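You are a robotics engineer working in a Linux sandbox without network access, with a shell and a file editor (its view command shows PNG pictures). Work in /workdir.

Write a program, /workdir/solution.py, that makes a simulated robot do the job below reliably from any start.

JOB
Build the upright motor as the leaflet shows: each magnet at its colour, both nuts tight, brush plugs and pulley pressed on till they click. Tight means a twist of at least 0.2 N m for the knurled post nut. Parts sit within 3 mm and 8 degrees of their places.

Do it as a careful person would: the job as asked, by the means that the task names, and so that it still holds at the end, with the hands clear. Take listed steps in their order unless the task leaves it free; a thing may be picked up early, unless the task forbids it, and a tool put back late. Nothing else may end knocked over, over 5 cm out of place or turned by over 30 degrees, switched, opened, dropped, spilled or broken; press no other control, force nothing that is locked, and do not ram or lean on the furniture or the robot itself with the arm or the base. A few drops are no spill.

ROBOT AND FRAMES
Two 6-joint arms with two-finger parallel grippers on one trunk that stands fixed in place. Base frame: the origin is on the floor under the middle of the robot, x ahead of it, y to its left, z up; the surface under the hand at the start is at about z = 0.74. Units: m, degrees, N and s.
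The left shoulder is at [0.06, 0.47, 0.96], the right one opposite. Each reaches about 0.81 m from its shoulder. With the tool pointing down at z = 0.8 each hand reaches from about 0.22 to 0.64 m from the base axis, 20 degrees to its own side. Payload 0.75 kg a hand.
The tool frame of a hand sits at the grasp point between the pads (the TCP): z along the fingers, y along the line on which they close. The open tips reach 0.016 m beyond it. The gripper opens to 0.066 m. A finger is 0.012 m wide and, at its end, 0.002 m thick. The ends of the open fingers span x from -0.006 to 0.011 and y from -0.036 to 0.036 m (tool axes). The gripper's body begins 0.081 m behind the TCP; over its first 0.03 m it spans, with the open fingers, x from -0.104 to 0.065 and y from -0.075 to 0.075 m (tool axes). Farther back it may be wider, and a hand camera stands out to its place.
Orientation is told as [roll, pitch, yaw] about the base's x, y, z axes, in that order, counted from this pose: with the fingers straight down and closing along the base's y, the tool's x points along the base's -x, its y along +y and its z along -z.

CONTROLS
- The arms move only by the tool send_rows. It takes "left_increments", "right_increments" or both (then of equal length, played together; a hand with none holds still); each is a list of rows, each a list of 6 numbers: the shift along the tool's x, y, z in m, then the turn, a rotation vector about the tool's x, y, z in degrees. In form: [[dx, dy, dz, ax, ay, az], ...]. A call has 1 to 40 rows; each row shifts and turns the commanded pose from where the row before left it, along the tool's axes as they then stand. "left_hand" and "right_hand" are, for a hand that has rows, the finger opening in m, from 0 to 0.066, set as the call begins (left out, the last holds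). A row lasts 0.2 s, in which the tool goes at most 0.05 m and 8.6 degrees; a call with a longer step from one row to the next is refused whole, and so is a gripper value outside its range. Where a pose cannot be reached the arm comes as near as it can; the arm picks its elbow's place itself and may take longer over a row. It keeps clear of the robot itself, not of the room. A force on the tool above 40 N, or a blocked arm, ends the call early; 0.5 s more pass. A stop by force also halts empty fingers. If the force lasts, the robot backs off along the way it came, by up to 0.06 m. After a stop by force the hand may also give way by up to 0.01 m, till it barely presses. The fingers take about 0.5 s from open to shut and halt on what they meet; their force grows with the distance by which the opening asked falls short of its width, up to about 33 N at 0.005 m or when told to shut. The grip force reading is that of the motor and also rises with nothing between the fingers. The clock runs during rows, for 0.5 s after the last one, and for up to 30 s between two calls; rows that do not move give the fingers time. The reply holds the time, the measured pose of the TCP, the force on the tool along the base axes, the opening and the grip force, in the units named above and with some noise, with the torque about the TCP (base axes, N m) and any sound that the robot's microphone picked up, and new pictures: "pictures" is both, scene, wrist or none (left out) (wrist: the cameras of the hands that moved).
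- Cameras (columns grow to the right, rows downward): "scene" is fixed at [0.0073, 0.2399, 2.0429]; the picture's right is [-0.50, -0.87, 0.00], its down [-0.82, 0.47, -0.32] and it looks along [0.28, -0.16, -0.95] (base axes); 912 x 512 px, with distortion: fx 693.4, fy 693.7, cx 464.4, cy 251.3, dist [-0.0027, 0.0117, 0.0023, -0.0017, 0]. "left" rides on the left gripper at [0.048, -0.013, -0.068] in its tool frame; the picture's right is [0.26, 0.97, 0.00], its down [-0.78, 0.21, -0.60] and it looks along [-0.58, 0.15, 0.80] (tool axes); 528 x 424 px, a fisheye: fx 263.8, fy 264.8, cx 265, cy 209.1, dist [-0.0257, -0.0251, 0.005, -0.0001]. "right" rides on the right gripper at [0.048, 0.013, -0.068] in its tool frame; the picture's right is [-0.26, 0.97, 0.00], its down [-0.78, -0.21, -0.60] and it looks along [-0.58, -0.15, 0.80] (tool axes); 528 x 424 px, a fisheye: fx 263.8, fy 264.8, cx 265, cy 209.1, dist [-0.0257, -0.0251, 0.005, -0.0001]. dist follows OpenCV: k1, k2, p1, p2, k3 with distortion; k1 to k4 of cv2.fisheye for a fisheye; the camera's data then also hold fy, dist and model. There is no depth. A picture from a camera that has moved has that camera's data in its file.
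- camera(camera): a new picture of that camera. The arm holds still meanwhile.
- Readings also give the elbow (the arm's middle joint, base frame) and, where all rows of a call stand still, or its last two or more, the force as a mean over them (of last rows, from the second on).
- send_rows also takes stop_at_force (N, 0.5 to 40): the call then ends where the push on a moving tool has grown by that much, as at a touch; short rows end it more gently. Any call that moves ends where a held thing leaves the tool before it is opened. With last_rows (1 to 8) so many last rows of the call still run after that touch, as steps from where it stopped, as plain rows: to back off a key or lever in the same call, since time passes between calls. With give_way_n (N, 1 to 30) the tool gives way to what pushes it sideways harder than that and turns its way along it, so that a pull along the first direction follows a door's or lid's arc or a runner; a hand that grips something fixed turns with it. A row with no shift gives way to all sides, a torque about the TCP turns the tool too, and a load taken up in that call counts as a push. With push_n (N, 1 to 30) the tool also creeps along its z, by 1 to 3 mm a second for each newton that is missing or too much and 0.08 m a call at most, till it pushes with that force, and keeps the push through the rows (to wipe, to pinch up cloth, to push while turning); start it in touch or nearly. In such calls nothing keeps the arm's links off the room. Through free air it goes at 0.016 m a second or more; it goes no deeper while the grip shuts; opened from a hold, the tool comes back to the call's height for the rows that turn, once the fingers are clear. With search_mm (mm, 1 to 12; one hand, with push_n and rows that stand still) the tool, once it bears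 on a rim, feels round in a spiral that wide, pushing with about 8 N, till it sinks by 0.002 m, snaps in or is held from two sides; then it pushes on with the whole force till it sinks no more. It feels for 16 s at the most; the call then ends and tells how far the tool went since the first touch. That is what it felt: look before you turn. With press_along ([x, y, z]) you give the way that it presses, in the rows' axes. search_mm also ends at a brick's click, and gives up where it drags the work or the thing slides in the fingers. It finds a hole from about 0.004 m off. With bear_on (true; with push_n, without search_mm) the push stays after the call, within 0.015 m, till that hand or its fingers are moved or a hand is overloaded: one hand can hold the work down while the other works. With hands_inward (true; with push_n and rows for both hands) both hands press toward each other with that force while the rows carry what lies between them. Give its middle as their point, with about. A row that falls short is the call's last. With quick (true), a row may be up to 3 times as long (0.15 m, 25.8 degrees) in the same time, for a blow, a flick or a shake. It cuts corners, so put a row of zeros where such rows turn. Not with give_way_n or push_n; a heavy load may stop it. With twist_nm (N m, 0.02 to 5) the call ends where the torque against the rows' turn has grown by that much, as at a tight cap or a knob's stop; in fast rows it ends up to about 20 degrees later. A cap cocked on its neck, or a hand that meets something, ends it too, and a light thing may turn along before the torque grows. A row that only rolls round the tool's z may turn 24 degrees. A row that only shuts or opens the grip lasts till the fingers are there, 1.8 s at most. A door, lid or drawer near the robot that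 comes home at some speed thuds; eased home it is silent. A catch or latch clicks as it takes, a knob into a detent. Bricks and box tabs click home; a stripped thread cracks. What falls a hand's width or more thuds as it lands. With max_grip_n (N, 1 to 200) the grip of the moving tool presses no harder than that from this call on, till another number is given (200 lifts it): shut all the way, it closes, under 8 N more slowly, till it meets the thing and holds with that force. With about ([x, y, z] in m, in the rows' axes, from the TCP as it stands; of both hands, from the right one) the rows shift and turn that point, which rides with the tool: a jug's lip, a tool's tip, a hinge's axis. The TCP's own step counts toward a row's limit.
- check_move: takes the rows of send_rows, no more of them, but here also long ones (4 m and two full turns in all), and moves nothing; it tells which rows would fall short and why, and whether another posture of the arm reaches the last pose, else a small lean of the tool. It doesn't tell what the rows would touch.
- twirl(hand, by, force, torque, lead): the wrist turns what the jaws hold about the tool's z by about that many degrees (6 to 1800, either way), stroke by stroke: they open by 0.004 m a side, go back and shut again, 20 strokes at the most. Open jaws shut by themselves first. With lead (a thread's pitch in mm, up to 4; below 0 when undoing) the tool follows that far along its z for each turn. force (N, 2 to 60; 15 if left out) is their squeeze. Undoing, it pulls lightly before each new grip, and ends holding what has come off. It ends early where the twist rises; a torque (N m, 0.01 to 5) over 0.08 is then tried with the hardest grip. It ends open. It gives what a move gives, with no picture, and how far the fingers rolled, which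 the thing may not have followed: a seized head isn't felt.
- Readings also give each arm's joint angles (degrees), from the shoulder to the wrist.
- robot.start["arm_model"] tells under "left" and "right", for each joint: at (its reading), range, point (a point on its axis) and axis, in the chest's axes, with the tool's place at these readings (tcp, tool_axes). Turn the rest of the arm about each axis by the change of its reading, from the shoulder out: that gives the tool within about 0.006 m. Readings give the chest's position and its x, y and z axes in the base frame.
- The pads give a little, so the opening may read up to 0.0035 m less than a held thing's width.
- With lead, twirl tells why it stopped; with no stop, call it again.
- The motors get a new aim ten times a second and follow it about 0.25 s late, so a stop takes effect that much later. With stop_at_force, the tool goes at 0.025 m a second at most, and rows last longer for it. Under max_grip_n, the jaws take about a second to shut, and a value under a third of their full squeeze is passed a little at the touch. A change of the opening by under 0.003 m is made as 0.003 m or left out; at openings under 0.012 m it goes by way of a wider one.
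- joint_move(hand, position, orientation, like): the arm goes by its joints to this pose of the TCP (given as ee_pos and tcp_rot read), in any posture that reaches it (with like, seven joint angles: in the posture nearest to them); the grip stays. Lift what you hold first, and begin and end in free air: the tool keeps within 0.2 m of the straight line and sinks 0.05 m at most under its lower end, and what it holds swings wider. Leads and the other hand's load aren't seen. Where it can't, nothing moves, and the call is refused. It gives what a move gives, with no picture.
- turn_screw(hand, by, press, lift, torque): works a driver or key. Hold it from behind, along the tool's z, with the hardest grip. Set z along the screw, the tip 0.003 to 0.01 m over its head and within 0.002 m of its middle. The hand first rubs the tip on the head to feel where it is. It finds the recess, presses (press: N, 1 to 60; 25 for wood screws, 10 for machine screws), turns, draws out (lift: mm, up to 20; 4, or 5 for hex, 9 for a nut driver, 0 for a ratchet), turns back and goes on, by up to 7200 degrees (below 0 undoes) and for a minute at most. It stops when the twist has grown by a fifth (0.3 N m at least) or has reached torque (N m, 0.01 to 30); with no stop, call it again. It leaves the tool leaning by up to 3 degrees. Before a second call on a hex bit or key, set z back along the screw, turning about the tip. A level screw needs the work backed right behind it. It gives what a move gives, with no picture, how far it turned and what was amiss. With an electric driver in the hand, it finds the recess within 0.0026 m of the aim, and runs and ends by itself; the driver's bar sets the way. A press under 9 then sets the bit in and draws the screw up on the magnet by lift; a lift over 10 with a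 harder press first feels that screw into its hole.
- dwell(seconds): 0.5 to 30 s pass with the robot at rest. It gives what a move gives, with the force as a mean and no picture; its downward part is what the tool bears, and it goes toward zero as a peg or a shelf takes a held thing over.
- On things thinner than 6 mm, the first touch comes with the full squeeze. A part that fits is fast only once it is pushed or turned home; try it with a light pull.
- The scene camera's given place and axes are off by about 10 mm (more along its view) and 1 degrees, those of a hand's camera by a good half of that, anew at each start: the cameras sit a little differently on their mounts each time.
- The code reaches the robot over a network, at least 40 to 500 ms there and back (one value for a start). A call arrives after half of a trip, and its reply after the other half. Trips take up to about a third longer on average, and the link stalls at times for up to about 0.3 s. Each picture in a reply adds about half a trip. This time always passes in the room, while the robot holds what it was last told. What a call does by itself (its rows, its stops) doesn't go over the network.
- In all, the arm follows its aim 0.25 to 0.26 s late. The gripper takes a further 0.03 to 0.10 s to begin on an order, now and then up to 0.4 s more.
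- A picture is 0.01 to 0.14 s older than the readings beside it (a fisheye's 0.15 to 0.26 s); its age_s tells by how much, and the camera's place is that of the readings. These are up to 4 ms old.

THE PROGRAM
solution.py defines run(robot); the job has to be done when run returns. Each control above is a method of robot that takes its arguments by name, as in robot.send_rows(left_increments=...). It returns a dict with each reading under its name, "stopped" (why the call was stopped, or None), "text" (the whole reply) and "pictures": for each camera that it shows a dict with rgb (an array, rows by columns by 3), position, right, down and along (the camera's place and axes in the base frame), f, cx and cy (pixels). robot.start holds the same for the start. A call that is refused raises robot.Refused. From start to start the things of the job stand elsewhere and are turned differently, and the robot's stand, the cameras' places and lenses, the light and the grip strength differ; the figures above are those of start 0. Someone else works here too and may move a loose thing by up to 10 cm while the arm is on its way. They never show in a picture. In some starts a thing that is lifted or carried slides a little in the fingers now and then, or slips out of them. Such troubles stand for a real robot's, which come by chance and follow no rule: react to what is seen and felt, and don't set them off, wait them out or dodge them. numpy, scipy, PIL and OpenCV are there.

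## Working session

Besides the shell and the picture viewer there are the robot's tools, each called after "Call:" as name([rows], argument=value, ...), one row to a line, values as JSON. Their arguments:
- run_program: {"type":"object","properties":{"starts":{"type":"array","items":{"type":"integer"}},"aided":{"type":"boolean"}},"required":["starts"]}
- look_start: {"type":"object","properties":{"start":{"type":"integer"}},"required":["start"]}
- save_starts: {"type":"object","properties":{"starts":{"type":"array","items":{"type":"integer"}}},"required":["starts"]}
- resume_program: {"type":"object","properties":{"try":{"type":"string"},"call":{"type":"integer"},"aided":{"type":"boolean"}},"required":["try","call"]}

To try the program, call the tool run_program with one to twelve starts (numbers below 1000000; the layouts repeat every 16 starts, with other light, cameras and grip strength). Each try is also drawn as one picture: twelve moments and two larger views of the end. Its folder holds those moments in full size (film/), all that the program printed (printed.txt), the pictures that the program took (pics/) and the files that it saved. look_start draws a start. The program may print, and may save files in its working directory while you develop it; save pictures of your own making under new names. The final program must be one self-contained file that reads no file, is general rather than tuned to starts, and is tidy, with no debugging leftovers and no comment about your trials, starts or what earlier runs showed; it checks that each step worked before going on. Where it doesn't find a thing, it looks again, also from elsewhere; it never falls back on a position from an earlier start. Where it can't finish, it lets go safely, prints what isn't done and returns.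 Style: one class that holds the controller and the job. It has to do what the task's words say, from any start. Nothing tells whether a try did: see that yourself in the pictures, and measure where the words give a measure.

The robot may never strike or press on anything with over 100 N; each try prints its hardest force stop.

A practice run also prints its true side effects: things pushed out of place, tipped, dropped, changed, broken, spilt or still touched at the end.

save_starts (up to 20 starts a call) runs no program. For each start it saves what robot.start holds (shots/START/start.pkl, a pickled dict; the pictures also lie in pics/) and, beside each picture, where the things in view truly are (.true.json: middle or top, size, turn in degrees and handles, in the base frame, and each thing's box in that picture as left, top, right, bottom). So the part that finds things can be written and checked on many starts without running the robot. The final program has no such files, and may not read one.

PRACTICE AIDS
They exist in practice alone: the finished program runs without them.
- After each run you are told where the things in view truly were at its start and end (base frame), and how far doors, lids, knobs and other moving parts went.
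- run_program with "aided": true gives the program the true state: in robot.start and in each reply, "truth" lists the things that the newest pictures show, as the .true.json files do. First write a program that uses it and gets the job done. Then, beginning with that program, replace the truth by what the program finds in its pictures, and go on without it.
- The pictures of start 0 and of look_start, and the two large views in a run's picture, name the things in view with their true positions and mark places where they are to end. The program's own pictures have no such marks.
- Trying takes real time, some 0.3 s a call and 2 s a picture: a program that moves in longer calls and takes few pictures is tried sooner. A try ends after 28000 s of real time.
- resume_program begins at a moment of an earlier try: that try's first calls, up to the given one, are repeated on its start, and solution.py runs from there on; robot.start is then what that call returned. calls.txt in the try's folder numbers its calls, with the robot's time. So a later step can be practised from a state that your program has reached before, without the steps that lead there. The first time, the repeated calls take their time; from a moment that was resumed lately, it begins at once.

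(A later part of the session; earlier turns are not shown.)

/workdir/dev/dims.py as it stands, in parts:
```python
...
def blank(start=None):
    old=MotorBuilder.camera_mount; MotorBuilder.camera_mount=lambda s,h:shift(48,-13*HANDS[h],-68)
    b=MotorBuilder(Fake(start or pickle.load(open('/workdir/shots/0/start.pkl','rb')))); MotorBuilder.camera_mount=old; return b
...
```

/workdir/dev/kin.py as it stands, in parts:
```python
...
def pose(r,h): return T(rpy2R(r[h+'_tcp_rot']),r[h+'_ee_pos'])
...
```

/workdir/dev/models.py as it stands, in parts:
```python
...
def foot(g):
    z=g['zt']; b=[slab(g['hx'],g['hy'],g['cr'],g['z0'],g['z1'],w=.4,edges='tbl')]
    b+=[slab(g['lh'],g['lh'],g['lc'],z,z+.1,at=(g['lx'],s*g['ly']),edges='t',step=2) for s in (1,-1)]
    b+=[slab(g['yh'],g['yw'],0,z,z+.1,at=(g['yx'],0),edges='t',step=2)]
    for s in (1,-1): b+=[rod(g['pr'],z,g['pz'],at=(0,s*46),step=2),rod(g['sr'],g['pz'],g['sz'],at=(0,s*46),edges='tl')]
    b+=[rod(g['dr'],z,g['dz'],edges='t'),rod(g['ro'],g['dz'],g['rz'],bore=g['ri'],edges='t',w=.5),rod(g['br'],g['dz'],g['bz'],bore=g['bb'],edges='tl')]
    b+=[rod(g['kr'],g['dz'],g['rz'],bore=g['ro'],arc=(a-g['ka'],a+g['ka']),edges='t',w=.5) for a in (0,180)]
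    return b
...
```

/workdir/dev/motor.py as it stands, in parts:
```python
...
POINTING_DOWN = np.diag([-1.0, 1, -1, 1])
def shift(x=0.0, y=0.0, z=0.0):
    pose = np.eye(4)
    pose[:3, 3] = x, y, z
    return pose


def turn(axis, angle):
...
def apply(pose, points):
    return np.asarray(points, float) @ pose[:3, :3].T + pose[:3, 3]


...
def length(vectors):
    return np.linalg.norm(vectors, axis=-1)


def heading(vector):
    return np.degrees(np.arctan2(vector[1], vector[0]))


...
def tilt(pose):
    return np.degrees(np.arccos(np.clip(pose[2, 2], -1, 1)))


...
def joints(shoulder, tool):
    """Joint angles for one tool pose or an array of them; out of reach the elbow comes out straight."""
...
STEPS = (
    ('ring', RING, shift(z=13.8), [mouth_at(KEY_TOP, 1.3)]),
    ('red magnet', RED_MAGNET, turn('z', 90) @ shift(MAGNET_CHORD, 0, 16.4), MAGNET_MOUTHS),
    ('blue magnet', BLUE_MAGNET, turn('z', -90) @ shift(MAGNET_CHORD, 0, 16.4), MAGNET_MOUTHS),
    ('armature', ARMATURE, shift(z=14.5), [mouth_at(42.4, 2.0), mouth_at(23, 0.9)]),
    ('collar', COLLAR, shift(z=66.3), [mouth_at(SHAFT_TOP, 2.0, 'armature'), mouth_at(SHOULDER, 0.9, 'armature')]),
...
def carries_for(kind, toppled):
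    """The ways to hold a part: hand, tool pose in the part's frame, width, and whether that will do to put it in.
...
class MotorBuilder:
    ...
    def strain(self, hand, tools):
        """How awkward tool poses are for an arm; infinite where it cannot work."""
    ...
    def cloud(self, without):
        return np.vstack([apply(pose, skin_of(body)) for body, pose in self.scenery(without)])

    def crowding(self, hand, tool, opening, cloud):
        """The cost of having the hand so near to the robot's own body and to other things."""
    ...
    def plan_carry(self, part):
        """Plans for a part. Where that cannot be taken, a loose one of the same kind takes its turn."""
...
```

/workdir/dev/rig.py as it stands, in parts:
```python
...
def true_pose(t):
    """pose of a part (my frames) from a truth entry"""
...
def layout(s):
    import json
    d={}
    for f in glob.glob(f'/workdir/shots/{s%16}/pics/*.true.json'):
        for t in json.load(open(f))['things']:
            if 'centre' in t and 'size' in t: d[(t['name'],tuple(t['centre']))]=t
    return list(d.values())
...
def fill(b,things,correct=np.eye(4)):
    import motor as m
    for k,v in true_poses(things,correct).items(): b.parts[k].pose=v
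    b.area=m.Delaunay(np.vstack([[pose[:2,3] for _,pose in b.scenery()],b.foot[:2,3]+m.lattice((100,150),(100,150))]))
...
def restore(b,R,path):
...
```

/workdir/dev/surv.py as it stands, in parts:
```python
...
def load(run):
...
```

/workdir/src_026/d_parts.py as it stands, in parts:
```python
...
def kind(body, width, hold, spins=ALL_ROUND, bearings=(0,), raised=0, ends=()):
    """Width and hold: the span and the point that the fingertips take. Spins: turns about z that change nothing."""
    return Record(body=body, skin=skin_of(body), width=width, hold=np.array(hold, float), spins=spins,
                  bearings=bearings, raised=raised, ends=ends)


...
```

```bash
cd /workdir && cat > /tmp/t.py <<'EOF'
from dims import *
for s,name in ((13,'right plug'),(11,'left plug'),(9,'left plug'),(9,'right plug'),(12,'right plug')):
    b=blank(pickle.load(open(f'/workdir/shots/{s}/start.pkl','rb'))); T=layout(s)
    b.foot=true_pose([t for t in T if 'foot' in t['name']][0]); fill(b,T)
    for p in list(b.parts.values())[:8]: p.pose=b.foot@p.seat; p.fitted=True
    p=b.parts[name]; cloud=b.cloud(p); rows=[]
    print(s,name,p.pose[:3,3],'axis',heading(p.pose[:2,2]),'from right shoulder',length(p.pose[:2,3]-b.arms['right'].shoulder[:2]),heading(p.pose[:2,3]-b.arms['right'].shoulder[:2]),'block',b.parts['parts block'].pose[:2,3])
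    for sk in range(-32,33,8):
        best=[]
        for c in carries_for(p.kind,True):
            for tw in (0,180):
                t=p.pose@turn('z',sk+tw)@c.grip
                st=max(b.strain(c.hand,t),b.strain(c.hand,shift(z=40)@t))
                if st<np.inf: best.append((round(float(st+b.crowding(c.hand,t,c.width+8,cloud)),1),round(float(st),1),c.hand[0],c.width,round(tilt(t@POINTING_DOWN)),joints(b.arms[c.hand].shoulder,t).round().tolist()))
        if best: print('  ',sk,min(best))
EOF
./py /tmp/t.py
```

```text
Traceback (most recent call last):
  File "/tmp/t.py", line 7, in <module>
    print(s,name,p.pose[:3,3],'axis',heading(p.pose[:2,2]),'from right shoulder',length(p.pose[:2,3]-b.arms['right'].shoulder[:2]),heading(p.pose[:2,3]-b.arms['right'].shoulder[:2]),'block',b.parts['parts block'].pose[:2,3])
                                                                                                                                                                                              ~~~~~~~~~~~~~~~~~~~~~~~~~~~^^^^^^
TypeError: 'NoneType' object is not subscriptable
```

```bash
cd /workdir && cat > dev/layouts.py <<'EOF'
"""surveyed layouts: builder right after the survey, by layout number"""
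from dims import *
def available():
    out={}
    for d in sorted(glob.glob('/workdir/runs/0[2-9]*_start*')):
        f=sorted(glob.glob(d+'/ck_00[45]*.pkl'))
        if f and d.split('/')[-1][:3]>='028': out[int(d.split('start')[-1])%16]=f[0]
    return dict(sorted(out.items()))
def surveyed(s):
    b=blank(); restore(b,b.robot,available()[s])
    for n,k,seat,mouths in STEPS: b.parts[n].seat,b.parts[n].mouths,b.parts[n].failures=seat,mouths,[]
    return b
if __name__=='__main__':
    for s in map(int,sys.argv[1:]) if sys.argv[1:] else available():
        b=surveyed(s); out=[]; t0=time.time(); last=[]
        b.debug=lambda *a: last.append(sum(c for _,c in a[4][1])+5*(len(a[4][1])/2-1))
        for p in list(b.parts.values())[:11]:
            if p.pose is None: out.append('?'); continue
            txt=''
            for k in range(4):
                try: pl=b.plan_carry(p)
                except RuntimeError: txt+='FAIL'; break
                t=pl.start@pl.grip; sk=abs(np.degrees(np.arcsin(t[2,1])))
                txt+=f"{pl.hand[0]}{tilt(t@POINTING_DOWN):.0f}"+(f"s{sk:.0f}" if sk>1 else '')+(f"w{pl.width:.0f}" if pl.width!=p.kind.width else '')+f"/{last[-1]:.0f}"+('' if pl.seat is not None else '>')
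                if pl.seat is not None: break
                p.pose=pl.end
            out.append(txt); p.pose=b.foot@p.seat; p.fitted=True
        print(s,' '.join(out),f'{time.time()-t0:.0f}s',flush=True)
EOF
./py dev/layouts.py; sed -i 's/^from dims import \*/from layouts import */; s/^    b=blank.*$/    b=surveyed(s)/; /b.foot=true_pose/d' /tmp/t.py; sed -i "s/for s,name in .*/for s,name in ((13,'right plug'),(13,'left plug'),(12,'left plug'),(12,'right plug')):/" /tmp/t.py; ./py /tmp/t.py
```

```text
0 l0/0 l10/2 l15/2 r20/2 r20/4 l5/0 l5/0 r10/1 r45/7 l30/10 r20/2 6s
1 l20/2 l5/13>r15/8 l20/7 l30/5 r25/5 r25/5 r35/6 r15/2 r43s16/11 r52s16/11 r25/2 6s
2 l5/0 l5/3 l10/2 l30/5 l0/0 l0/0 l0/0 l15/2 l13s8w5/18>l50/8 r46s8/10 r5/5>l0/0 6s
3 l5/0 l30/7 l0/3 l10/0 l10/2 l10/2 l20/3 l15/2 r21s8w5/16>r45/7 r10/13>l40/7 r30/4 7s
4 l5/0 l10/3 l10/2 l0/0 l15/2 l20/2 l10/1 l5/0 r46s8/13 r19s16/16>l40/7 l20/2 8s
5 l5/0 l15/2 l5/3 l5/0 l25/5 l10/1 l10/1 r20/3 r10/13>r40/7 r50/8 r35/4 6s
6 l5/0 l10/5 l5/3 r10/0 l15/2 l10/0 l10/1 r0/0 r46s8/8 r46s8/10 r10/1 6s
8 l15/1 l0/7>r10/2 r25/4 r5/0 r0/1 l20/2 r10/2 r0/0 l13s8/13>r40/6 r50s8/10 r5/0 7s
9 r15/1 l10/8>r10/2 r10/3 r0/0 r0/1 l35/9 r5/1 r0/0 r16s16/14>r45/7 r50/8 r0/0 7s
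10 l20/1 l15/3 l5/4 r10/1 l10/2 l10/1 l20/2 r5/0 r21s8/14>r45/7 r10/13>l40/7 r15/1 8s
11 l25/3 l15/3 l5/3 l10/0 l5/2 l5/1 l0/0 r20/3 r13s8/13>r45/7 r50s8/10 l10/0 6s
12 l25/2 l0/9>r0/4 r15/4 l25/3 r10/3 FAIL r15/3 r5/0 r31s8/16>r45/7 r0/11>l40/6 r15/1 9s
13 l5/0 l15/3 l5/3 l10/0 l10/2 l10s10/11>l10/0 l20/2 l15/1 r30/17>l50/9 r43s32/28>l50/7 l35/6 9s
13 right plug [678.42 -87.56 745.83] axis 154.43801917178564 from right shoulder 727.0918486732762 31.74427825692577 block [637.47  17.08]
   -32 (15.1, 15.1, 'r', 13, 43, [37.0, 68.0, 45.0, -28.0, 30.0, 92.0])
13 left plug [482.8   -2.73 745.02] axis 43.66768654686012 from right shoulder 630.1706760018114 47.87295036893231 block [637.47  17.08]
   -32 (10.3, 10.3, 'l', 5.1, 37, [-56.0, 57.0, 66.0, 44.0, 37.0, 44.0])
   -24 (6.5, 6.5, 'l', 5.1, 31, [-55.0, 60.0, 56.0, 32.0, 48.0, 58.0])
   -16 (3.8, 3.8, 'r', 5.1, 34, [54.0, 57.0, 64.0, -33.0, 36.0, 29.0])
   -8 (1.9, 1.9, 'r', 13, 31, [51.0, 59.0, 58.0, -19.0, 35.0, 18.0])
   0 (1.1, 1.1, 'r', 5.1, 20, [48.0, 61.0, 51.0, -2.0, 49.0, 6.0])
   8 (1.7, 1.7, 'r', 5.1, 21, [46.0, 60.0, 52.0, 9.0, 48.0, -2.0])
   16 (3.6, 3.6, 'r', 5.1, 25, [43.0, 61.0, 52.0, 21.0, 49.0, -9.0])
   24 (6.8, 6.8, 'r', 5.1, 31, [40.0, 62.0, 51.0, 31.0, 51.0, -16.0])
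   32 (11.0, 11.0, 'r', 5.1, 37, [38.0, 64.0, 49.0, 41.0, 54.0, -21.0])
12 left plug [ 662.29 -262.73  746.8 ] axis 61.93950454124487 from right shoulder 637.0555688082163 18.987535439408948 block [ 593.66 -136.99]
   -32 (9.8, 9.8, 'r', 5.1, 33, [26.0, 58.0, 61.0, -32.0, 37.0, -17.0])
   -24 (6.1, 6.1, 'r', 5.1, 26, [24.0, 60.0, 54.0, -17.0, 44.0, -30.0])
   -16 (3.2, 3.2, 'r', 5.1, 25, [19.0, 58.0, 58.0, 4.0, 39.0, -48.0])
   -8 (2.0, 2.0, 'r', 5.1, 31, [14.0, 58.0, 60.0, 27.0, 39.0, -67.0])
   0 (2.1, 2.1, 'r', 5.1, 30, [13.0, 62.0, 50.0, 29.0, 51.0, -65.0])
   8 (3.8, 3.8, 'r', 5.1, 41, [8.0, 64.0, 51.0, 46.0, 54.0, 104.0])
   16 (9.0, 9.0, 'r', 5.1, 52, [6.0, 68.0, 49.0, 60.0, 58.0, -81.0])
12 right plug [ 535.1  -255.47  746.98] axis 20.976270130744368 from right shoulder 521.3807851598484 24.297332937577576 block [ 593.66 -136.99]
   -32 (9.7, 9.7, 'r', 5.1, 32, [36.0, 58.0, 60.0, -32.0, 74.0, 27.0])
   -24 (5.7, 5.7, 'r', 5.1, 24, [33.0, 55.0, 63.0, -25.0, 69.0, 23.0])
   -16 (2.6, 2.6, 'r', 5.1, 16, [30.0, 53.0, 65.0, -17.0, 65.0, 17.0])
   -8 (0.7, 0.7, 'r', 5.1, 8, [27.0, 52.0, 67.0, -9.0, 63.0, 11.0])
   0 (0.0, 0.0, 'r', 5.1, 0, [24.0, 51.0, 68.0, -0.0, 61.0, 3.0])
   8 (0.7, 0.7, 'r', 5.1, 8, [21.0, 51.0, 68.0, 9.0, 61.0, -4.0])
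   16 (2.6, 2.6, 'r', 5.1, 16, [18.0, 52.0, 68.0, 18.0, 62.0, -12.0])
   24 (5.7, 5.7, 'r', 5.1, 24, [15.0, 53.0, 67.0, 27.0, 65.0, -18.0])
   32 (9.7, 9.7, 'r', 5.1, 32, [12.0, 56.0, 65.0, 34.0, 68.0, -24.0])
```

```bash
cd /workdir && ./py dev/calls.py 036_start28 50 60 | cut -c1-170; cat dev/calls.py; grep -h "at grasp" runs/03[56]*/debug.txt | awk '{print}' | tr -d '[]' | awk '{if ($4*$4+$5*$5+$6*$6>3.5) print}' | head -30; grep -h "at grasp" runs/03[56]*/debug.txt | wc -l
```

```text
50 r 40 {'hand': 0.066} tip [ 154.3 -238.8  185.9] lean 24 q [14 33 67 15 62 96] w 65.9 F [-9 -3 -1]  
51 r 18 {'hand': 0.066} tip [ 220.2 -203.3   56.5] lean 31 q [ 15  55  56  23  48 118] w 65.9 F [1 0 2]  
52 r 1 {'pictures': 'wrist'} tip [ 220.1 -203.3   56.3] lean 31 q [ 15  55  56  23  47 118] w 65.9 F [1 0 1]  
53 r 6 {'hand': 0.018} tip [ 216.5 -201.3   23.3] lean 31 q [ 15  58  56  25  45 114] w 18.1 F [0 0 3]  
54 r 1 {'pictures': 'wrist'} tip [ 216.3 -201.3   23.1] lean 31 q [ 15  58  56  25  45 114] w 18.1 F [0 0 2]  
55 r 7 {} tip [ 216.2 -202.9    5.9] lean 31 q [ 15  60  56  25  43 113] w 18.1 F [-5 -2  8]  
56 r 9 {'give_way_n': 30} tip [ 216.3 -203.5    5.9] lean 31 q [ 15  59  57  26  42 113] w 18.5 F [-13  -6  12]  
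57 r 9 {'give_way_n': 30} tip [ 216.3 -203.     5.8] lean 31 q [ 15  60  56  26  43 113] w 18.9 F [-16  -7  16]  
58 r 4 {'max_grip_n': 200, 'hand': 0.0} tip [ 217.7 -202.2    6.1] lean 31 q [ 15  60  56  26  43 113] w 18.5 F [4 0 3] row 1 (right hand): the force on the tool passed  
59 r 10 {} tip [ 213.1 -203.1  123.2] lean 30 q [ 15  50  52  20  58 121] w 12.6 F [ 0  0 -4]  
60 r 18 {'hand': 0.066} tip [ 218.8 -206.8   59.8] lean 22 q [ 17  59  44  10  60 129] w 65.9 F [1 0 3]  thud
"""calls.py RUN a z: readings per call; tip in the foot frame"""
from dims import *
L=log_of(sys.argv[1]); a,z=int(sys.argv[2]),int(sys.argv[3]); b=builder(sys.argv[1],a)
for n in range(a,z+1):
    l=L[n]; r=l['r']; kw=l['kw']; b.reply=r; h='left' if 'left_increments' in kw else 'right'
    opts={k.replace(h+'_',''):round(v,3) if isinstance(v,float) else v for k,v in kw.items() if 'incr' not in k}; T=invert(b.foot)@b.tool(h)
    print(n,h[0],len(kw[h+'_increments']),opts,'tip',apply(T,FINGERTIP).round(1),'lean %.0f'%tilt(T@POINTING_DOWN),'q',b.angles(h).round().astype(int),'w %.1f'%b.opening(h),'F',np.round(r[h+'_wrist_force']).astype(int),(r['stopped'] or '')[11:60],r.get('heard') or '')
53 at grasp  2.6  -0.11  1.91  0.12  0.28 -0.1 
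403 at grasp  1.52  1.08  0.32  0.18 -0.02 -0.05
374 at grasp -0.49 -0.67 -1.75 -0.16 -0.04  0.09
591 at grasp  1.31  1.15 -0.7  -0.24  0.07  0.22
623 at grasp  1.07  1.11 -1.55 -0.41 -0.46 -0.17
228 at grasp  1.5  -0.73  1.01  0.15 -0.16  0.01
75 at grasp  1.93  2.77 -3.52 -0.28  0.32  0.06
73 at grasp  0.47 -0.98 -3.16  0.34  0.01  0.16
96 at grasp -0.38  2.78 -1.74 -0.85 -0.11 -0.31
57 at grasp  1.42  0.55 -3.58 -0.07  0.1   0.05
78 at grasp -2.74  1.31 -4.14 -0.84 -0.06  0.13
69 at grasp  0.16 -1.89 -2.42  0.76  0.2  -0.01
89 at grasp  0.18  2.12 -2.15 -0.41 -0.08 -0.06
69 at grasp  0.01 -1.3  -2.65  0.29  0.08 -0.01
92 at grasp  0.21  2.73 -1.51 -0.25 -0.22  0.07
83
```

```bash
cd /workdir && cat > /tmp/t.py <<'EOF'
from layouts import *
b=surveyed(12)
for p in list(b.parts.values())[:5]: p.pose=b.foot@p.seat; p.fitted=True
p=b.parts['bridge']; cloud=b.cloud(p); print(p.pose[:3,3],heading(p.pose[:2,0]),b.foot[:3,3])
rows=[]
for hand in HANDS:
  sh=b.arms[hand].shoulder
  for x in (-50,-45,-34,-22,0,22,34,45,50):
    for sk in range(-16,17,2):
      for yaw in (0,-10,10,-20,20):
        for lean in range(-60,61,5):
          for tw in (0,180):
            t=p.pose@shift(x,0,1.7)@turn('z',tw+yaw)@turn('x',sk)@turn('y',-lean)@POINTING_DOWN@shift(*-FINGERTIP)
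            st=b.strain(hand,t)
            if st<25:
                q=joints(sh,t); rows.append((abs(yaw),abs(sk),round(float(st+b.crowding(hand,t,38,cloud)),1),round(float(st),1),hand[0],x,sk,yaw,lean,q.round().tolist(),round(length(apply(t,[0,0,-WRIST_TO_TCP])-sh))))
seen=set()
for r in sorted(rows):
    if r[:2] not in seen: seen.add(r[:2]); print(r[2:])
EOF
./py /tmp/t.py; grep -n "HOUSING" src/b_shapes.py
```

```text
[585.15  59.19 739.83] 65.62203509644317 [457.74 -37.89 740.07]
(inf, 3.7, 'r', -50, 0, 0, 45, [38.0, 64.0, 53.0, 44.0, 28.0, -61.0], 566)
(inf, 3.6, 'r', -50, -2, 0, 40, [39.0, 65.0, 48.0, 29.0, 32.0, -47.0], 575)
(inf, 3.4, 'r', -50, -4, 0, 40, [40.0, 65.0, 50.0, 28.0, 30.0, -47.0], 572)
(inf, 3.6, 'r', -50, -6, 0, 40, [40.0, 64.0, 51.0, 26.0, 28.0, -46.0], 570)
(inf, 3.9, 'r', -50, -8, 0, 40, [41.0, 64.0, 53.0, 23.0, 26.0, -45.0], 567)
(inf, 4.1, 'r', -50, -10, 0, 35, [42.0, 65.0, 47.0, 11.0, 32.0, -34.0], 577)
(inf, 4.3, 'r', -50, -12, 0, 35, [43.0, 65.0, 48.0, 7.0, 31.0, -32.0], 575)
(inf, 4.7, 'r', -50, -14, 0, 35, [43.0, 64.0, 50.0, 4.0, 29.0, -30.0], 572)
(inf, 5.3, 'r', -50, -16, 0, 35, [44.0, 64.0, 51.0, 0.0, 27.0, -27.0], 570)
(9.5, 4.3, 'r', -50, 0, -10, 35, [41.0, 67.0, 43.0, 14.0, 37.0, -23.0], 582)
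(8.1, 5.1, 'r', -50, 2, -10, 35, [41.0, 67.0, 42.0, 17.0, 38.0, -24.0], 584)
(7.5, 4.1, 'r', -45, 4, -10, 40, [40.0, 66.0, 47.0, 26.0, 31.0, -32.0], 576)
(6.9, 4.8, 'r', -45, 6, -10, 40, [39.0, 67.0, 46.0, 28.0, 32.0, -33.0], 578)
(7.0, 5.7, 'r', -45, 8, -10, 40, [39.0, 67.0, 45.0, 31.0, 34.0, -34.0], 580)
(8.3, 6.9, 'r', -45, 10, -10, 40, [38.0, 68.0, 44.0, 33.0, 36.0, -35.0], 581)
(11.7, 8.4, 'r', -45, 12, -10, 40, [38.0, 68.0, 43.0, 35.0, 37.0, -36.0], 583)
(7.0, 7.0, 'l', 50, -14, 10, -25, [-27.0, 67.0, 40.0, -26.0, 56.0, -88.0], 587)
(5.4, 5.4, 'l', 45, -16, 10, -20, [-29.0, 65.0, 43.0, -20.0, 53.0, -92.0], 582)
(inf, 3.3, 'r', -50, 0, -20, 40, [43.0, 63.0, 54.0, 4.0, 24.0, -5.0], 565)
(inf, 3.3, 'r', -50, 2, -20, 40, [43.0, 63.0, 53.0, 8.0, 24.0, -9.0], 566)
(inf, 3.4, 'r', -50, 4, -20, 40, [42.0, 63.0, 53.0, 13.0, 24.0, -12.0], 566)
(inf, 3.6, 'r', -50, 6, -20, 40, [42.0, 63.0, 53.0, 17.0, 25.0, -15.0], 566)
(6.6, 6.6, 'l', 45, -8, 20, -35, [-25.0, 68.0, 42.0, -37.0, 56.0, -90.0], 584)
(4.8, 4.8, 'l', 50, -10, 20, -30, [-26.0, 66.0, 44.0, -31.0, 53.0, -94.0], 581)
(4.1, 4.1, 'l', 45, -12, 20, -30, [-27.0, 64.0, 48.0, -31.0, 50.0, -92.0], 576)
(4.1, 4.1, 'l', 45, 14, 20, 25, [-29.0, 63.0, 48.0, -23.0, 48.0, 81.0], 576)
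(4.3, 4.3, 'l', 45, 16, 20, 25, [-29.0, 62.0, 51.0, -23.0, 44.0, 82.0], 570)
170:HOUSING = [convex([(x, side * y, z) for x, y, z in corners for side in (1, -1)]) for corners in (
175:HOUSING_CORNERS = skin_of(HOUSING)
```

```bash
cd /workdir && ls && wc -l src/*.py
```

```text
build
dev
pics
py
runs
shots
show
solution.py
src
src_026
start0
v
  104 src/a_geometry.py
  190 src/b_shapes.py
  241 src/c_vision.py
  171 src/d_parts.py
  397 src/e_control.py
  252 src/f_seeing.py
  327 src/g_handling.py
 1682 total
```

```bash
cd /workdir && cat src/g_handling.py
```

```text
    # ---------------------------------------------------------- taking and putting

    def pick(self, part, plan):
        hand, arm = plan.hand, self.arms[plan.hand]
        part.pose, part.width = plan.start, plan.width
        rise = apply(part.pose, part.kind.skin)[:, 2].max() - apply(part.pose @ plan.grip, FINGERTIP)[2] + 10
        self.make_way_for(hand)
        self.travel(hand, self.reachable(hand, shift(z=rise + 28) @ part.pose @ plan.grip), WIDE_OPEN)
        view = self.look(hand)
        self.confirm(part, view, 12)
        self.confirm_neighbours(part, view)
        part.failures.append(plan)  # until it has come off
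        goal = part.pose @ plan.grip
        self.glide(hand, shift(z=rise) @ goal, opening=self.free_opening(hand, goal, part))
        self.settle(hand, shift(z=rise) @ goal, 2.0)
        self.confirm(part, self.look(hand), 4)
        goal = part.pose @ plan.grip
        room = apply(goal, skin_of(fingers(self.opening(hand))))[:, 2].min() - self.table
        if room < 0.6:  # of two fingers at unlike heights, the lower one is to feel the table
            goal[2, 3] += (-2 if abs(goal[2, 1]) > 0.06 else 0.6) - room
        self.glide(hand, goal, pace=4)
        self.settle(hand, goal, 2.0, 2)
        self.debug('at grasp', None, None, None, to_six(invert(goal) @ self.tool(hand)))
        opening = self.opening(hand)
        self.squeeze(hand, 0, max_grip_n=200)
        self.debug('shut', None, None, None, (self.opening(hand), self.reply[hand + '_finger_force']))
        if abs(self.opening(hand) + 1 - part.width) > min(4, part.width / 2 + 0.5):
            self.squeeze(hand, opening)
            self.lose(part, part.pose, 'was not gripped well')
        grip = invert(part.pose) @ self.tool(hand)
        part.grip = grip @ shift(y=(invert(grip) @ plan.grip)[1, 3])
        part.home, part.pose, arm.held = part.pose, None, part
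        part.struck, part.illusion = False, 0.0
        self.lift(hand, 30)
        self.refit_held(hand, self.look(hand))

    def let_go(self, hand, pose):
        arm = self.arms[hand]
        part, arm.held = arm.held, None
        part.pose = pose
        self.squeeze(hand, self.free_opening(hand, self.tool(hand), part))
        self.lift(hand, 36)

    def set_down(self, hand, pose):
        """Puts the held part on the table."""
        part = self.arms[hand].held
        self.travel(hand, self.reachable(hand, shift(z=25) @ pose @ part.grip))
        self.refit_held(hand, self.look(hand))
        self.glide(hand, shift(z=8) @ pose @ part.grip)
        self.settle(hand, shift(z=8) @ pose @ part.grip, 2.0, 3)
        self.glide(hand, shift(z=-3) @ pose @ part.grip, pace=2)
        self.debug('set down', None, None, None, to_six(invert(pose) @ self.carried(hand)))
        self.let_go(hand, shift(*self.carried(hand)[:2, 3] - pose[:2, 3]) @ pose)

    def empty_hands(self):
        for hand, arm in self.arms.items():
            if arm.held:
                self.set_down(hand, self.place_for(hand))

    # ---------------------------------------------------------- putting a part in

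    def over_seat(self, seat, mouth, height=0):
        """The true pose of a part on its way down to its seat, at a height over one of its mouths."""
        pose = shift(z=mouth.height + height - seat[2, 3]) @ seat @ shift(mouth.aside)
        result = self.foot @ pose
        if mouth.host:
            host = self.parts[mouth.host]
            result[:2, 3] = (host.pose @ invert(host.seat) @ pose)[:2, 3]
        return result

    def align(self, hand, seat):
        """Holds the part just over its first mouth and measures both anew."""
        part = self.arms[hand].held
        mouth = part.mouths[0]
        self.travel(hand, self.reachable(hand, self.over_seat(seat, mouth, 18) @ part.grip, 594))
        for hover, tolerance in ((12, 2.5), (6, 1.2), (6, 1.2)):
            before = self.over_seat(seat, mouth, hover) @ part.grip
            self.settle(hand, before, tolerance, point=invert(part.grip)[:3, 3])
            view = self.look(hand)
            seen = self.refit_held(hand, view)
            self.refit_motor(view)
            if mouth.host:
                self.refit_host(self.parts[mouth.host], view)
            change = to_six(invert(before) @ self.over_seat(seat, mouth, hover) @ part.grip)
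            if seen and hover == 6 and length(change) < 1.2:
                return
        if not seen:
            raise RuntimeError(f'the {part.name} cannot be made out between the fingers')

    def thread(self, hand, place, play, lift, doubt, pecks):
        """Pecks about a true point, ever deeper, until the held part's lower end sinks in or shifts in the fingers."""
        arm, part, width = self.arms[hand], self.arms[hand].held, self.opening(hand)
        point, spots = invert(part.grip)[:3, 3], lattice((4.5, 4.5), (0.3, 0.3))
        sight = (self.tool(hand)[:3, :3] @ SIGHT)[:2]
        vague = (0.45 / (sight @ sight + 1e-6) + 0.4) * (spots @ sight) ** 2
        belief = np.exp(-0.5 * (length(spots) ** 2 - vague) / doubt ** 2)
        nearby = length(spots[:, None] - spots) < play
        q = self.aims(hand)
        for _ in range(3):
            self.bounce(hand, q, lift - 8)
            at = self.carried(hand)[:3, 3] - place
            self.debug('dry', None, None, None, at)
            if length(at[:2]) < 1.8:
                break
            q = self.steer(hand, q, point, np.r_[-0.7 * at[:2], 0])
        q = joints(arm.shoulder, shift(z=-5.2 - at[2]) @ arm.command)
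        for _ in range(max(round(pecks * 0.9 / play), 3)):
            aim = spots[(nearby @ belief).argmax()]
            q = self.steer(hand, q, point, np.r_[0.7 * (aim - at[:2]), -0.4])
            self.bounce(hand, q, lift)
            if -2.3 < self.carried(hand)[2, 3] - place[2] < -1.1:
                self.send(hand, [joints(arm.shoulder, shift(z=-4) @ arm.command)], give_way_n=30)
            at = self.carried(hand)[:3, 3] - place
            self.debug('peck', None, None, None, (place[2] - self.table, aim, at, self.reply[hand + '_wrist_force'], self.opening(hand)))
            if at[2] < -2.3:
                excess = at[:2] * max(1 - 0.7 * play / length(at[:2]), 0)
                part.grip = invert(shift(*-excess) @ self.carried(hand)) @ self.tool(hand)
                return True
            if abs(self.opening(hand) - width) > 0.5:
                break
            belief *= 1 - 0.8 * np.exp(-0.5 * (length(spots - at[:2]) / (0.6 * play)) ** 2)
        return False

    def lower(self, hand, goal):
        """Lowers the held part toward a true pose, and tells how far above it the part has stayed."""
        self.glide(hand, shift(*goal[:3, 3] - self.carried(hand)[:3, 3]) @ self.tool(hand), pace=3)
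        self.debug('lower', None, None, None, (goal[2, 3] - self.table, self.carried(hand)[:3, 3] - goal[:3, 3], self.reply[hand + '_wrist_force']))
        return self.carried(hand)[2, 3] - goal[2, 3]

    def slide(self, hand, goal):
        """Steers the held part's lower end down a slant to a true point, and tells how far above that it has stayed."""
        arm, start = self.arms[hand], self.carried(hand)[:3, 3]
        for aim in np.linspace(start, goal, 9)[1:]:
            q = joints(arm.shoulder, shift(z=(goal[2] - start[2]) / 8) @ arm.command)
            way = 0.8 * (aim - self.carried(hand)[:3, 3]) * [1, 1, 0]
            self.send(hand, [self.steer(hand, q, invert(arm.held.grip)[:3, 3], way)])
            self.debug('slide', None, None, None, (aim[2] - self.table, self.carried(hand)[:3, 3] - aim, self.reply[hand + '_wrist_force']))
        return self.carried(hand)[2, 3] - goal[2]

    def enter(self, hand, seat, doubt, pecks):
        """Takes the held part through its mouths and down to its seat. Tells whether it has got there."""
        part = self.arms[hand].held
        for mouth in part.mouths:
            depth = part.mouths[0].height - mouth.height
            if depth and self.lower(hand, self.over_seat(seat, mouth, 3)) > 6:
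                return False
            lift = min(depth + 9, 27) if depth else 27
            if not self.thread(hand, self.over_seat(seat, mouth)[:3, 3], mouth.play, lift, doubt, pecks):
                return False
        if part.kind.drift:
            return self.slide(hand, apply(self.foot @ seat, [part.kind.drift, 0, -1])) < 3.8
        return self.lower(hand, self.over_seat(seat, mouth, seat[2, 3] + part.kind.proud - 3 - mouth.height)) < 7

    def put_in(self, part, plan):
        hand, self.clicked = plan.hand, False
        for doubt, pecks in ((0.9, 5), (1.3, 6), (1.7, 8), (2.0, 8)):
            self.align(hand, plan.seat)
            if length(to_six(invert(plan.grip) @ part.grip)[3:]) > 12:
                raise RuntimeError(f'the {part.name} has turned between the fingers')
            if self.enter(hand, plan.seat, doubt, pecks) or self.clicked:
                break
            part.struck = True
        else:
            raise RuntimeError(f'the {part.name} does not go in')
        if part.kind.fastening == 'press':
            self.press(hand, apply(invert(part.grip), part.kind.hold), 30)
        part.fitted = True
        self.let_go(hand, self.foot @ shift(z=part.kind.proud) @ part.seat)
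        self.check_seated(hand, part, part.kind.proud)

    def bring(self, part):
        """Takes a loose part to its seat, by way of the table where one carry will not do."""
        for _ in range(4):
            plan = self.plan_carry(part)
            self.pick(part, plan)
            if plan.seat is not None:
                self.put_in(part, plan)
                return
            self.set_down(plan.hand, plan.end)
            part.failures.pop()
        raise RuntimeError(f'the {part.name} gets no nearer to its place')

    # ---------------------------------------------------------- pressing home

    def press(self, hand, point, most):
        """Presses down ever harder at a point on the tool, until something clicks."""
        q = self.aims(hand)
        for force in range(5, most + 1, 5):
            if self.clicked or not self.send(hand, [self.loaded(hand, q, point, force)], rest=2, may_stop=True):
                break
            self.debug('press', None, None, None, (force, apply(invert(self.foot) @ self.tool(hand), point), self.reply[hand + '_wrist_force']))
        self.send(hand, [q], may_stop=True)

    def press_home(self, part):
        """Presses on a part with the fingertips; they straddle the shaft that comes through the pulley."""
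        top, opening = [0, 0, 2 * part.kind.middle[2]], 9 if part.kind is PULLEY else 0
        hand, tool = self.stance_over(part, apply(part.pose, top), opening)
        self.make_way_for(hand)
        self.travel(hand, self.reachable(hand, shift(z=30) @ tool), 40)
        self.gap_under(part, self.look(hand))
        tool = shift(*apply(part.pose, top) - apply(tool, TOE)) @ tool
        self.glide(hand, shift(z=9) @ tool, opening=opening)
        self.settle(hand, shift(z=9) @ tool, tries=7)
        self.glide(hand, shift(z=-2) @ tool, pace=2)
        self.press(hand, TOE, 45)
        self.lift(hand, 40)
        self.squeeze(hand, 40)
        self.check_seated(hand, part, 0)
        if not self.clicked:
            raise RuntimeError(f'the {part.name} has not clicked')

    # ---------------------------------------------------------- the nuts

    def nut_stance(self, hand, nut, height):
        """Tool pose with the wrist's axis through a nut and the fingertips at a height, as upright as the arm reaches."""
        shoulder, at = self.arms[hand].shoulder, apply(self.foot, [*nut.seat[:2, 3], height])
        lean = np.degrees(np.arcsin(max(length(at[:2] - shoulder[:2]) - 582, 0) / (WRIST_TO_TCP + FINGERTIP[2])))
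        return shift(*at) @ turn('z', heading(at - shoulder)) @ turn('y', -lean) @ POINTING_DOWN @ shift(z=-FINGERTIP[2])

    def leave_nut(self, hand, nut, why):
        self.squeeze(hand, NUT_OPENING + 6)
        self.lift(hand, 30)
        raise RuntimeError(f'the fingers {why} the {nut.name}')

    def wind_back(self, hand, nut, angle, point):
        """Opens, turns the wrist back to an angle and brings a point on the tool back into the nut."""
        for attempt in range(4):
            off = apply(self.tool(hand), point) - apply(self.foot @ nut.seat, [0, 0, 7.5])
            if attempt and length(off) < 2:
                break
            q = self.steer(hand, self.aims(hand), point, -0.5 * off)
            self.send(hand, [q], opening=NUT_OPENING)
            if self.roll(hand, angle - q[5], 23, wait=3 if attempt else 0, twist_nm=0.1):
                self.leave_nut(hand, nut, 'have caught on')
        self.debug('centred', None, None, None, (attempt, off))

    def tighten(self, hand, nut, twist):
        """Turns a nut with the hardest grip, pressing down to hold the foot. Tells whether the twist was reached."""
        self.wind_back(hand, nut, -25, np.array([2.2, 0, 14]))
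        self.squeeze(hand, 0, max_grip_n=200)
        q, gripped = self.aims(hand), self.opening(hand) > NUT.width - 4
        self.send(hand, [self.loaded(hand, q, FINGERTIP, 6)], rest=2)
        self.debug('loaded', None, None, None, (self.opening(hand), apply(invert(self.foot) @ self.tool(hand), FINGERTIP), self.reply[hand + '_wrist_force']))
        tight = gripped and 'torque' in str(self.roll(hand, 45, 1.5, twist_nm=twist))
        self.debug('tightened', None, None, None, (self.opening(hand), self.angles(hand)[5], np.dot(self.reply[hand + '_torque'], self.reading(hand)[:3, 2]), apply(invert(self.foot) @ self.tool(hand), FINGERTIP)))
        if tight:
            self.roll(hand, 8, 1.5)
            self.debug('extra', None, None, None, (self.opening(hand), self.angles(hand)[5], np.dot(self.reply[hand + '_torque'], self.reading(hand)[:3, 2])))
        self.send(hand, [np.r_[q[:5], self.angles(hand)[5]]], may_stop=True)
        self.squeeze(hand, NUT_OPENING)
        return tight

    def run_down(self, hand, nut):
        """Turns a nut in strokes until it is down on the bridge: lightly at first, then firmly enough to feel it land."""
        signs = 0
        for _ in range(16):
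            self.wind_back(hand, nut, -140, np.array([0, 0, 16.0]))
            gap = self.gap_under(nut, self.look(hand))
            if gap == np.inf:
                self.check_seated(hand, nut, NUT.proud)
                raise RuntimeError(f'the {nut.name} was out of sight')
            signs += gap < 0.3
            grip, step, twist = (9, 14, 0.06) if gap > 2.8 else (24, 9, 0.08)
            stopped = self.roll(hand, 280, step, wait=7, opening=0, max_grip_n=grip, twist_nm=twist)
            if self.opening(hand) < NUT.width - 2.2:
                self.leave_nut(hand, nut, 'have slipped off')
            if stopped and gap < 2.5 or signs > 2:
                return
        raise RuntimeError(f'the {nut.name} does not run down')

    def screw_down(self, nut):
        hand = self.nearer_hand(nut.pose)
        self.make_way_for(hand)
        self.travel(hand, self.reachable(hand, self.nut_stance(hand, nut, 118), 594), NUT_OPENING)
        self.refit_motor(self.look(hand))
        self.glide(hand, self.nut_stance(hand, nut, 95), pace=4)
        self.settle(hand, self.nut_stance(hand, nut, 95), 1.5)
        self.roll(hand, -140 - self.aims(hand)[5], 23, wait=3)  # the arm sags onto its aim while the wrist turns
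        self.run_down(hand, nut)
        tight = any(self.tighten(hand, nut, twist) for twist in (0.25, 0.23, 0.21))
        self.lift(hand, 30)
        self.check_seated(hand, nut, 0)
        if not tight:
            raise RuntimeError(f'the {nut.name} is not tight')

    # ---------------------------------------------------------- the job

    def install(self, part):
        """Does one step of the leaflet, and begins it anew after a mishap. Tells whether it is done."""
        for _ in range(6):
            try:
                self.empty_hands()
                self.find(part)
                if not part.fitted:
                    self.bring(part)
                if part.kind.fastening == 'screw':
                    self.screw_down(part)
                elif part.kind.fastening == 'press' and not self.clicked:
                    self.press_home(part)
                part.done = True
                return True
            except RuntimeError as mishap:
                print(f'{part.name}: {mishap}')
                self.debug('MISHAP', None, None, None, mishap)
        return False

    def stand_clear(self):
        for _ in range(3):
            try:
                self.empty_hands()
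                for hand in HANDS:
                    self.park(hand)
                return
            except RuntimeError as mishap:
                print(f'while standing clear: {mishap}')

    def build(self):
        to_do = [name for name, *_ in STEPS]
        while to_do and self.install(self.parts[to_do[0]]):
            self.debug('DONE', None, None, None, to_do[0])
            del to_do[0]
        self.stand_clear()
        print('Not done: ' + ', '.join(to_do) if to_do else 'The motor is built.')


def run(robot):
    MotorBuilder(robot).build()
```

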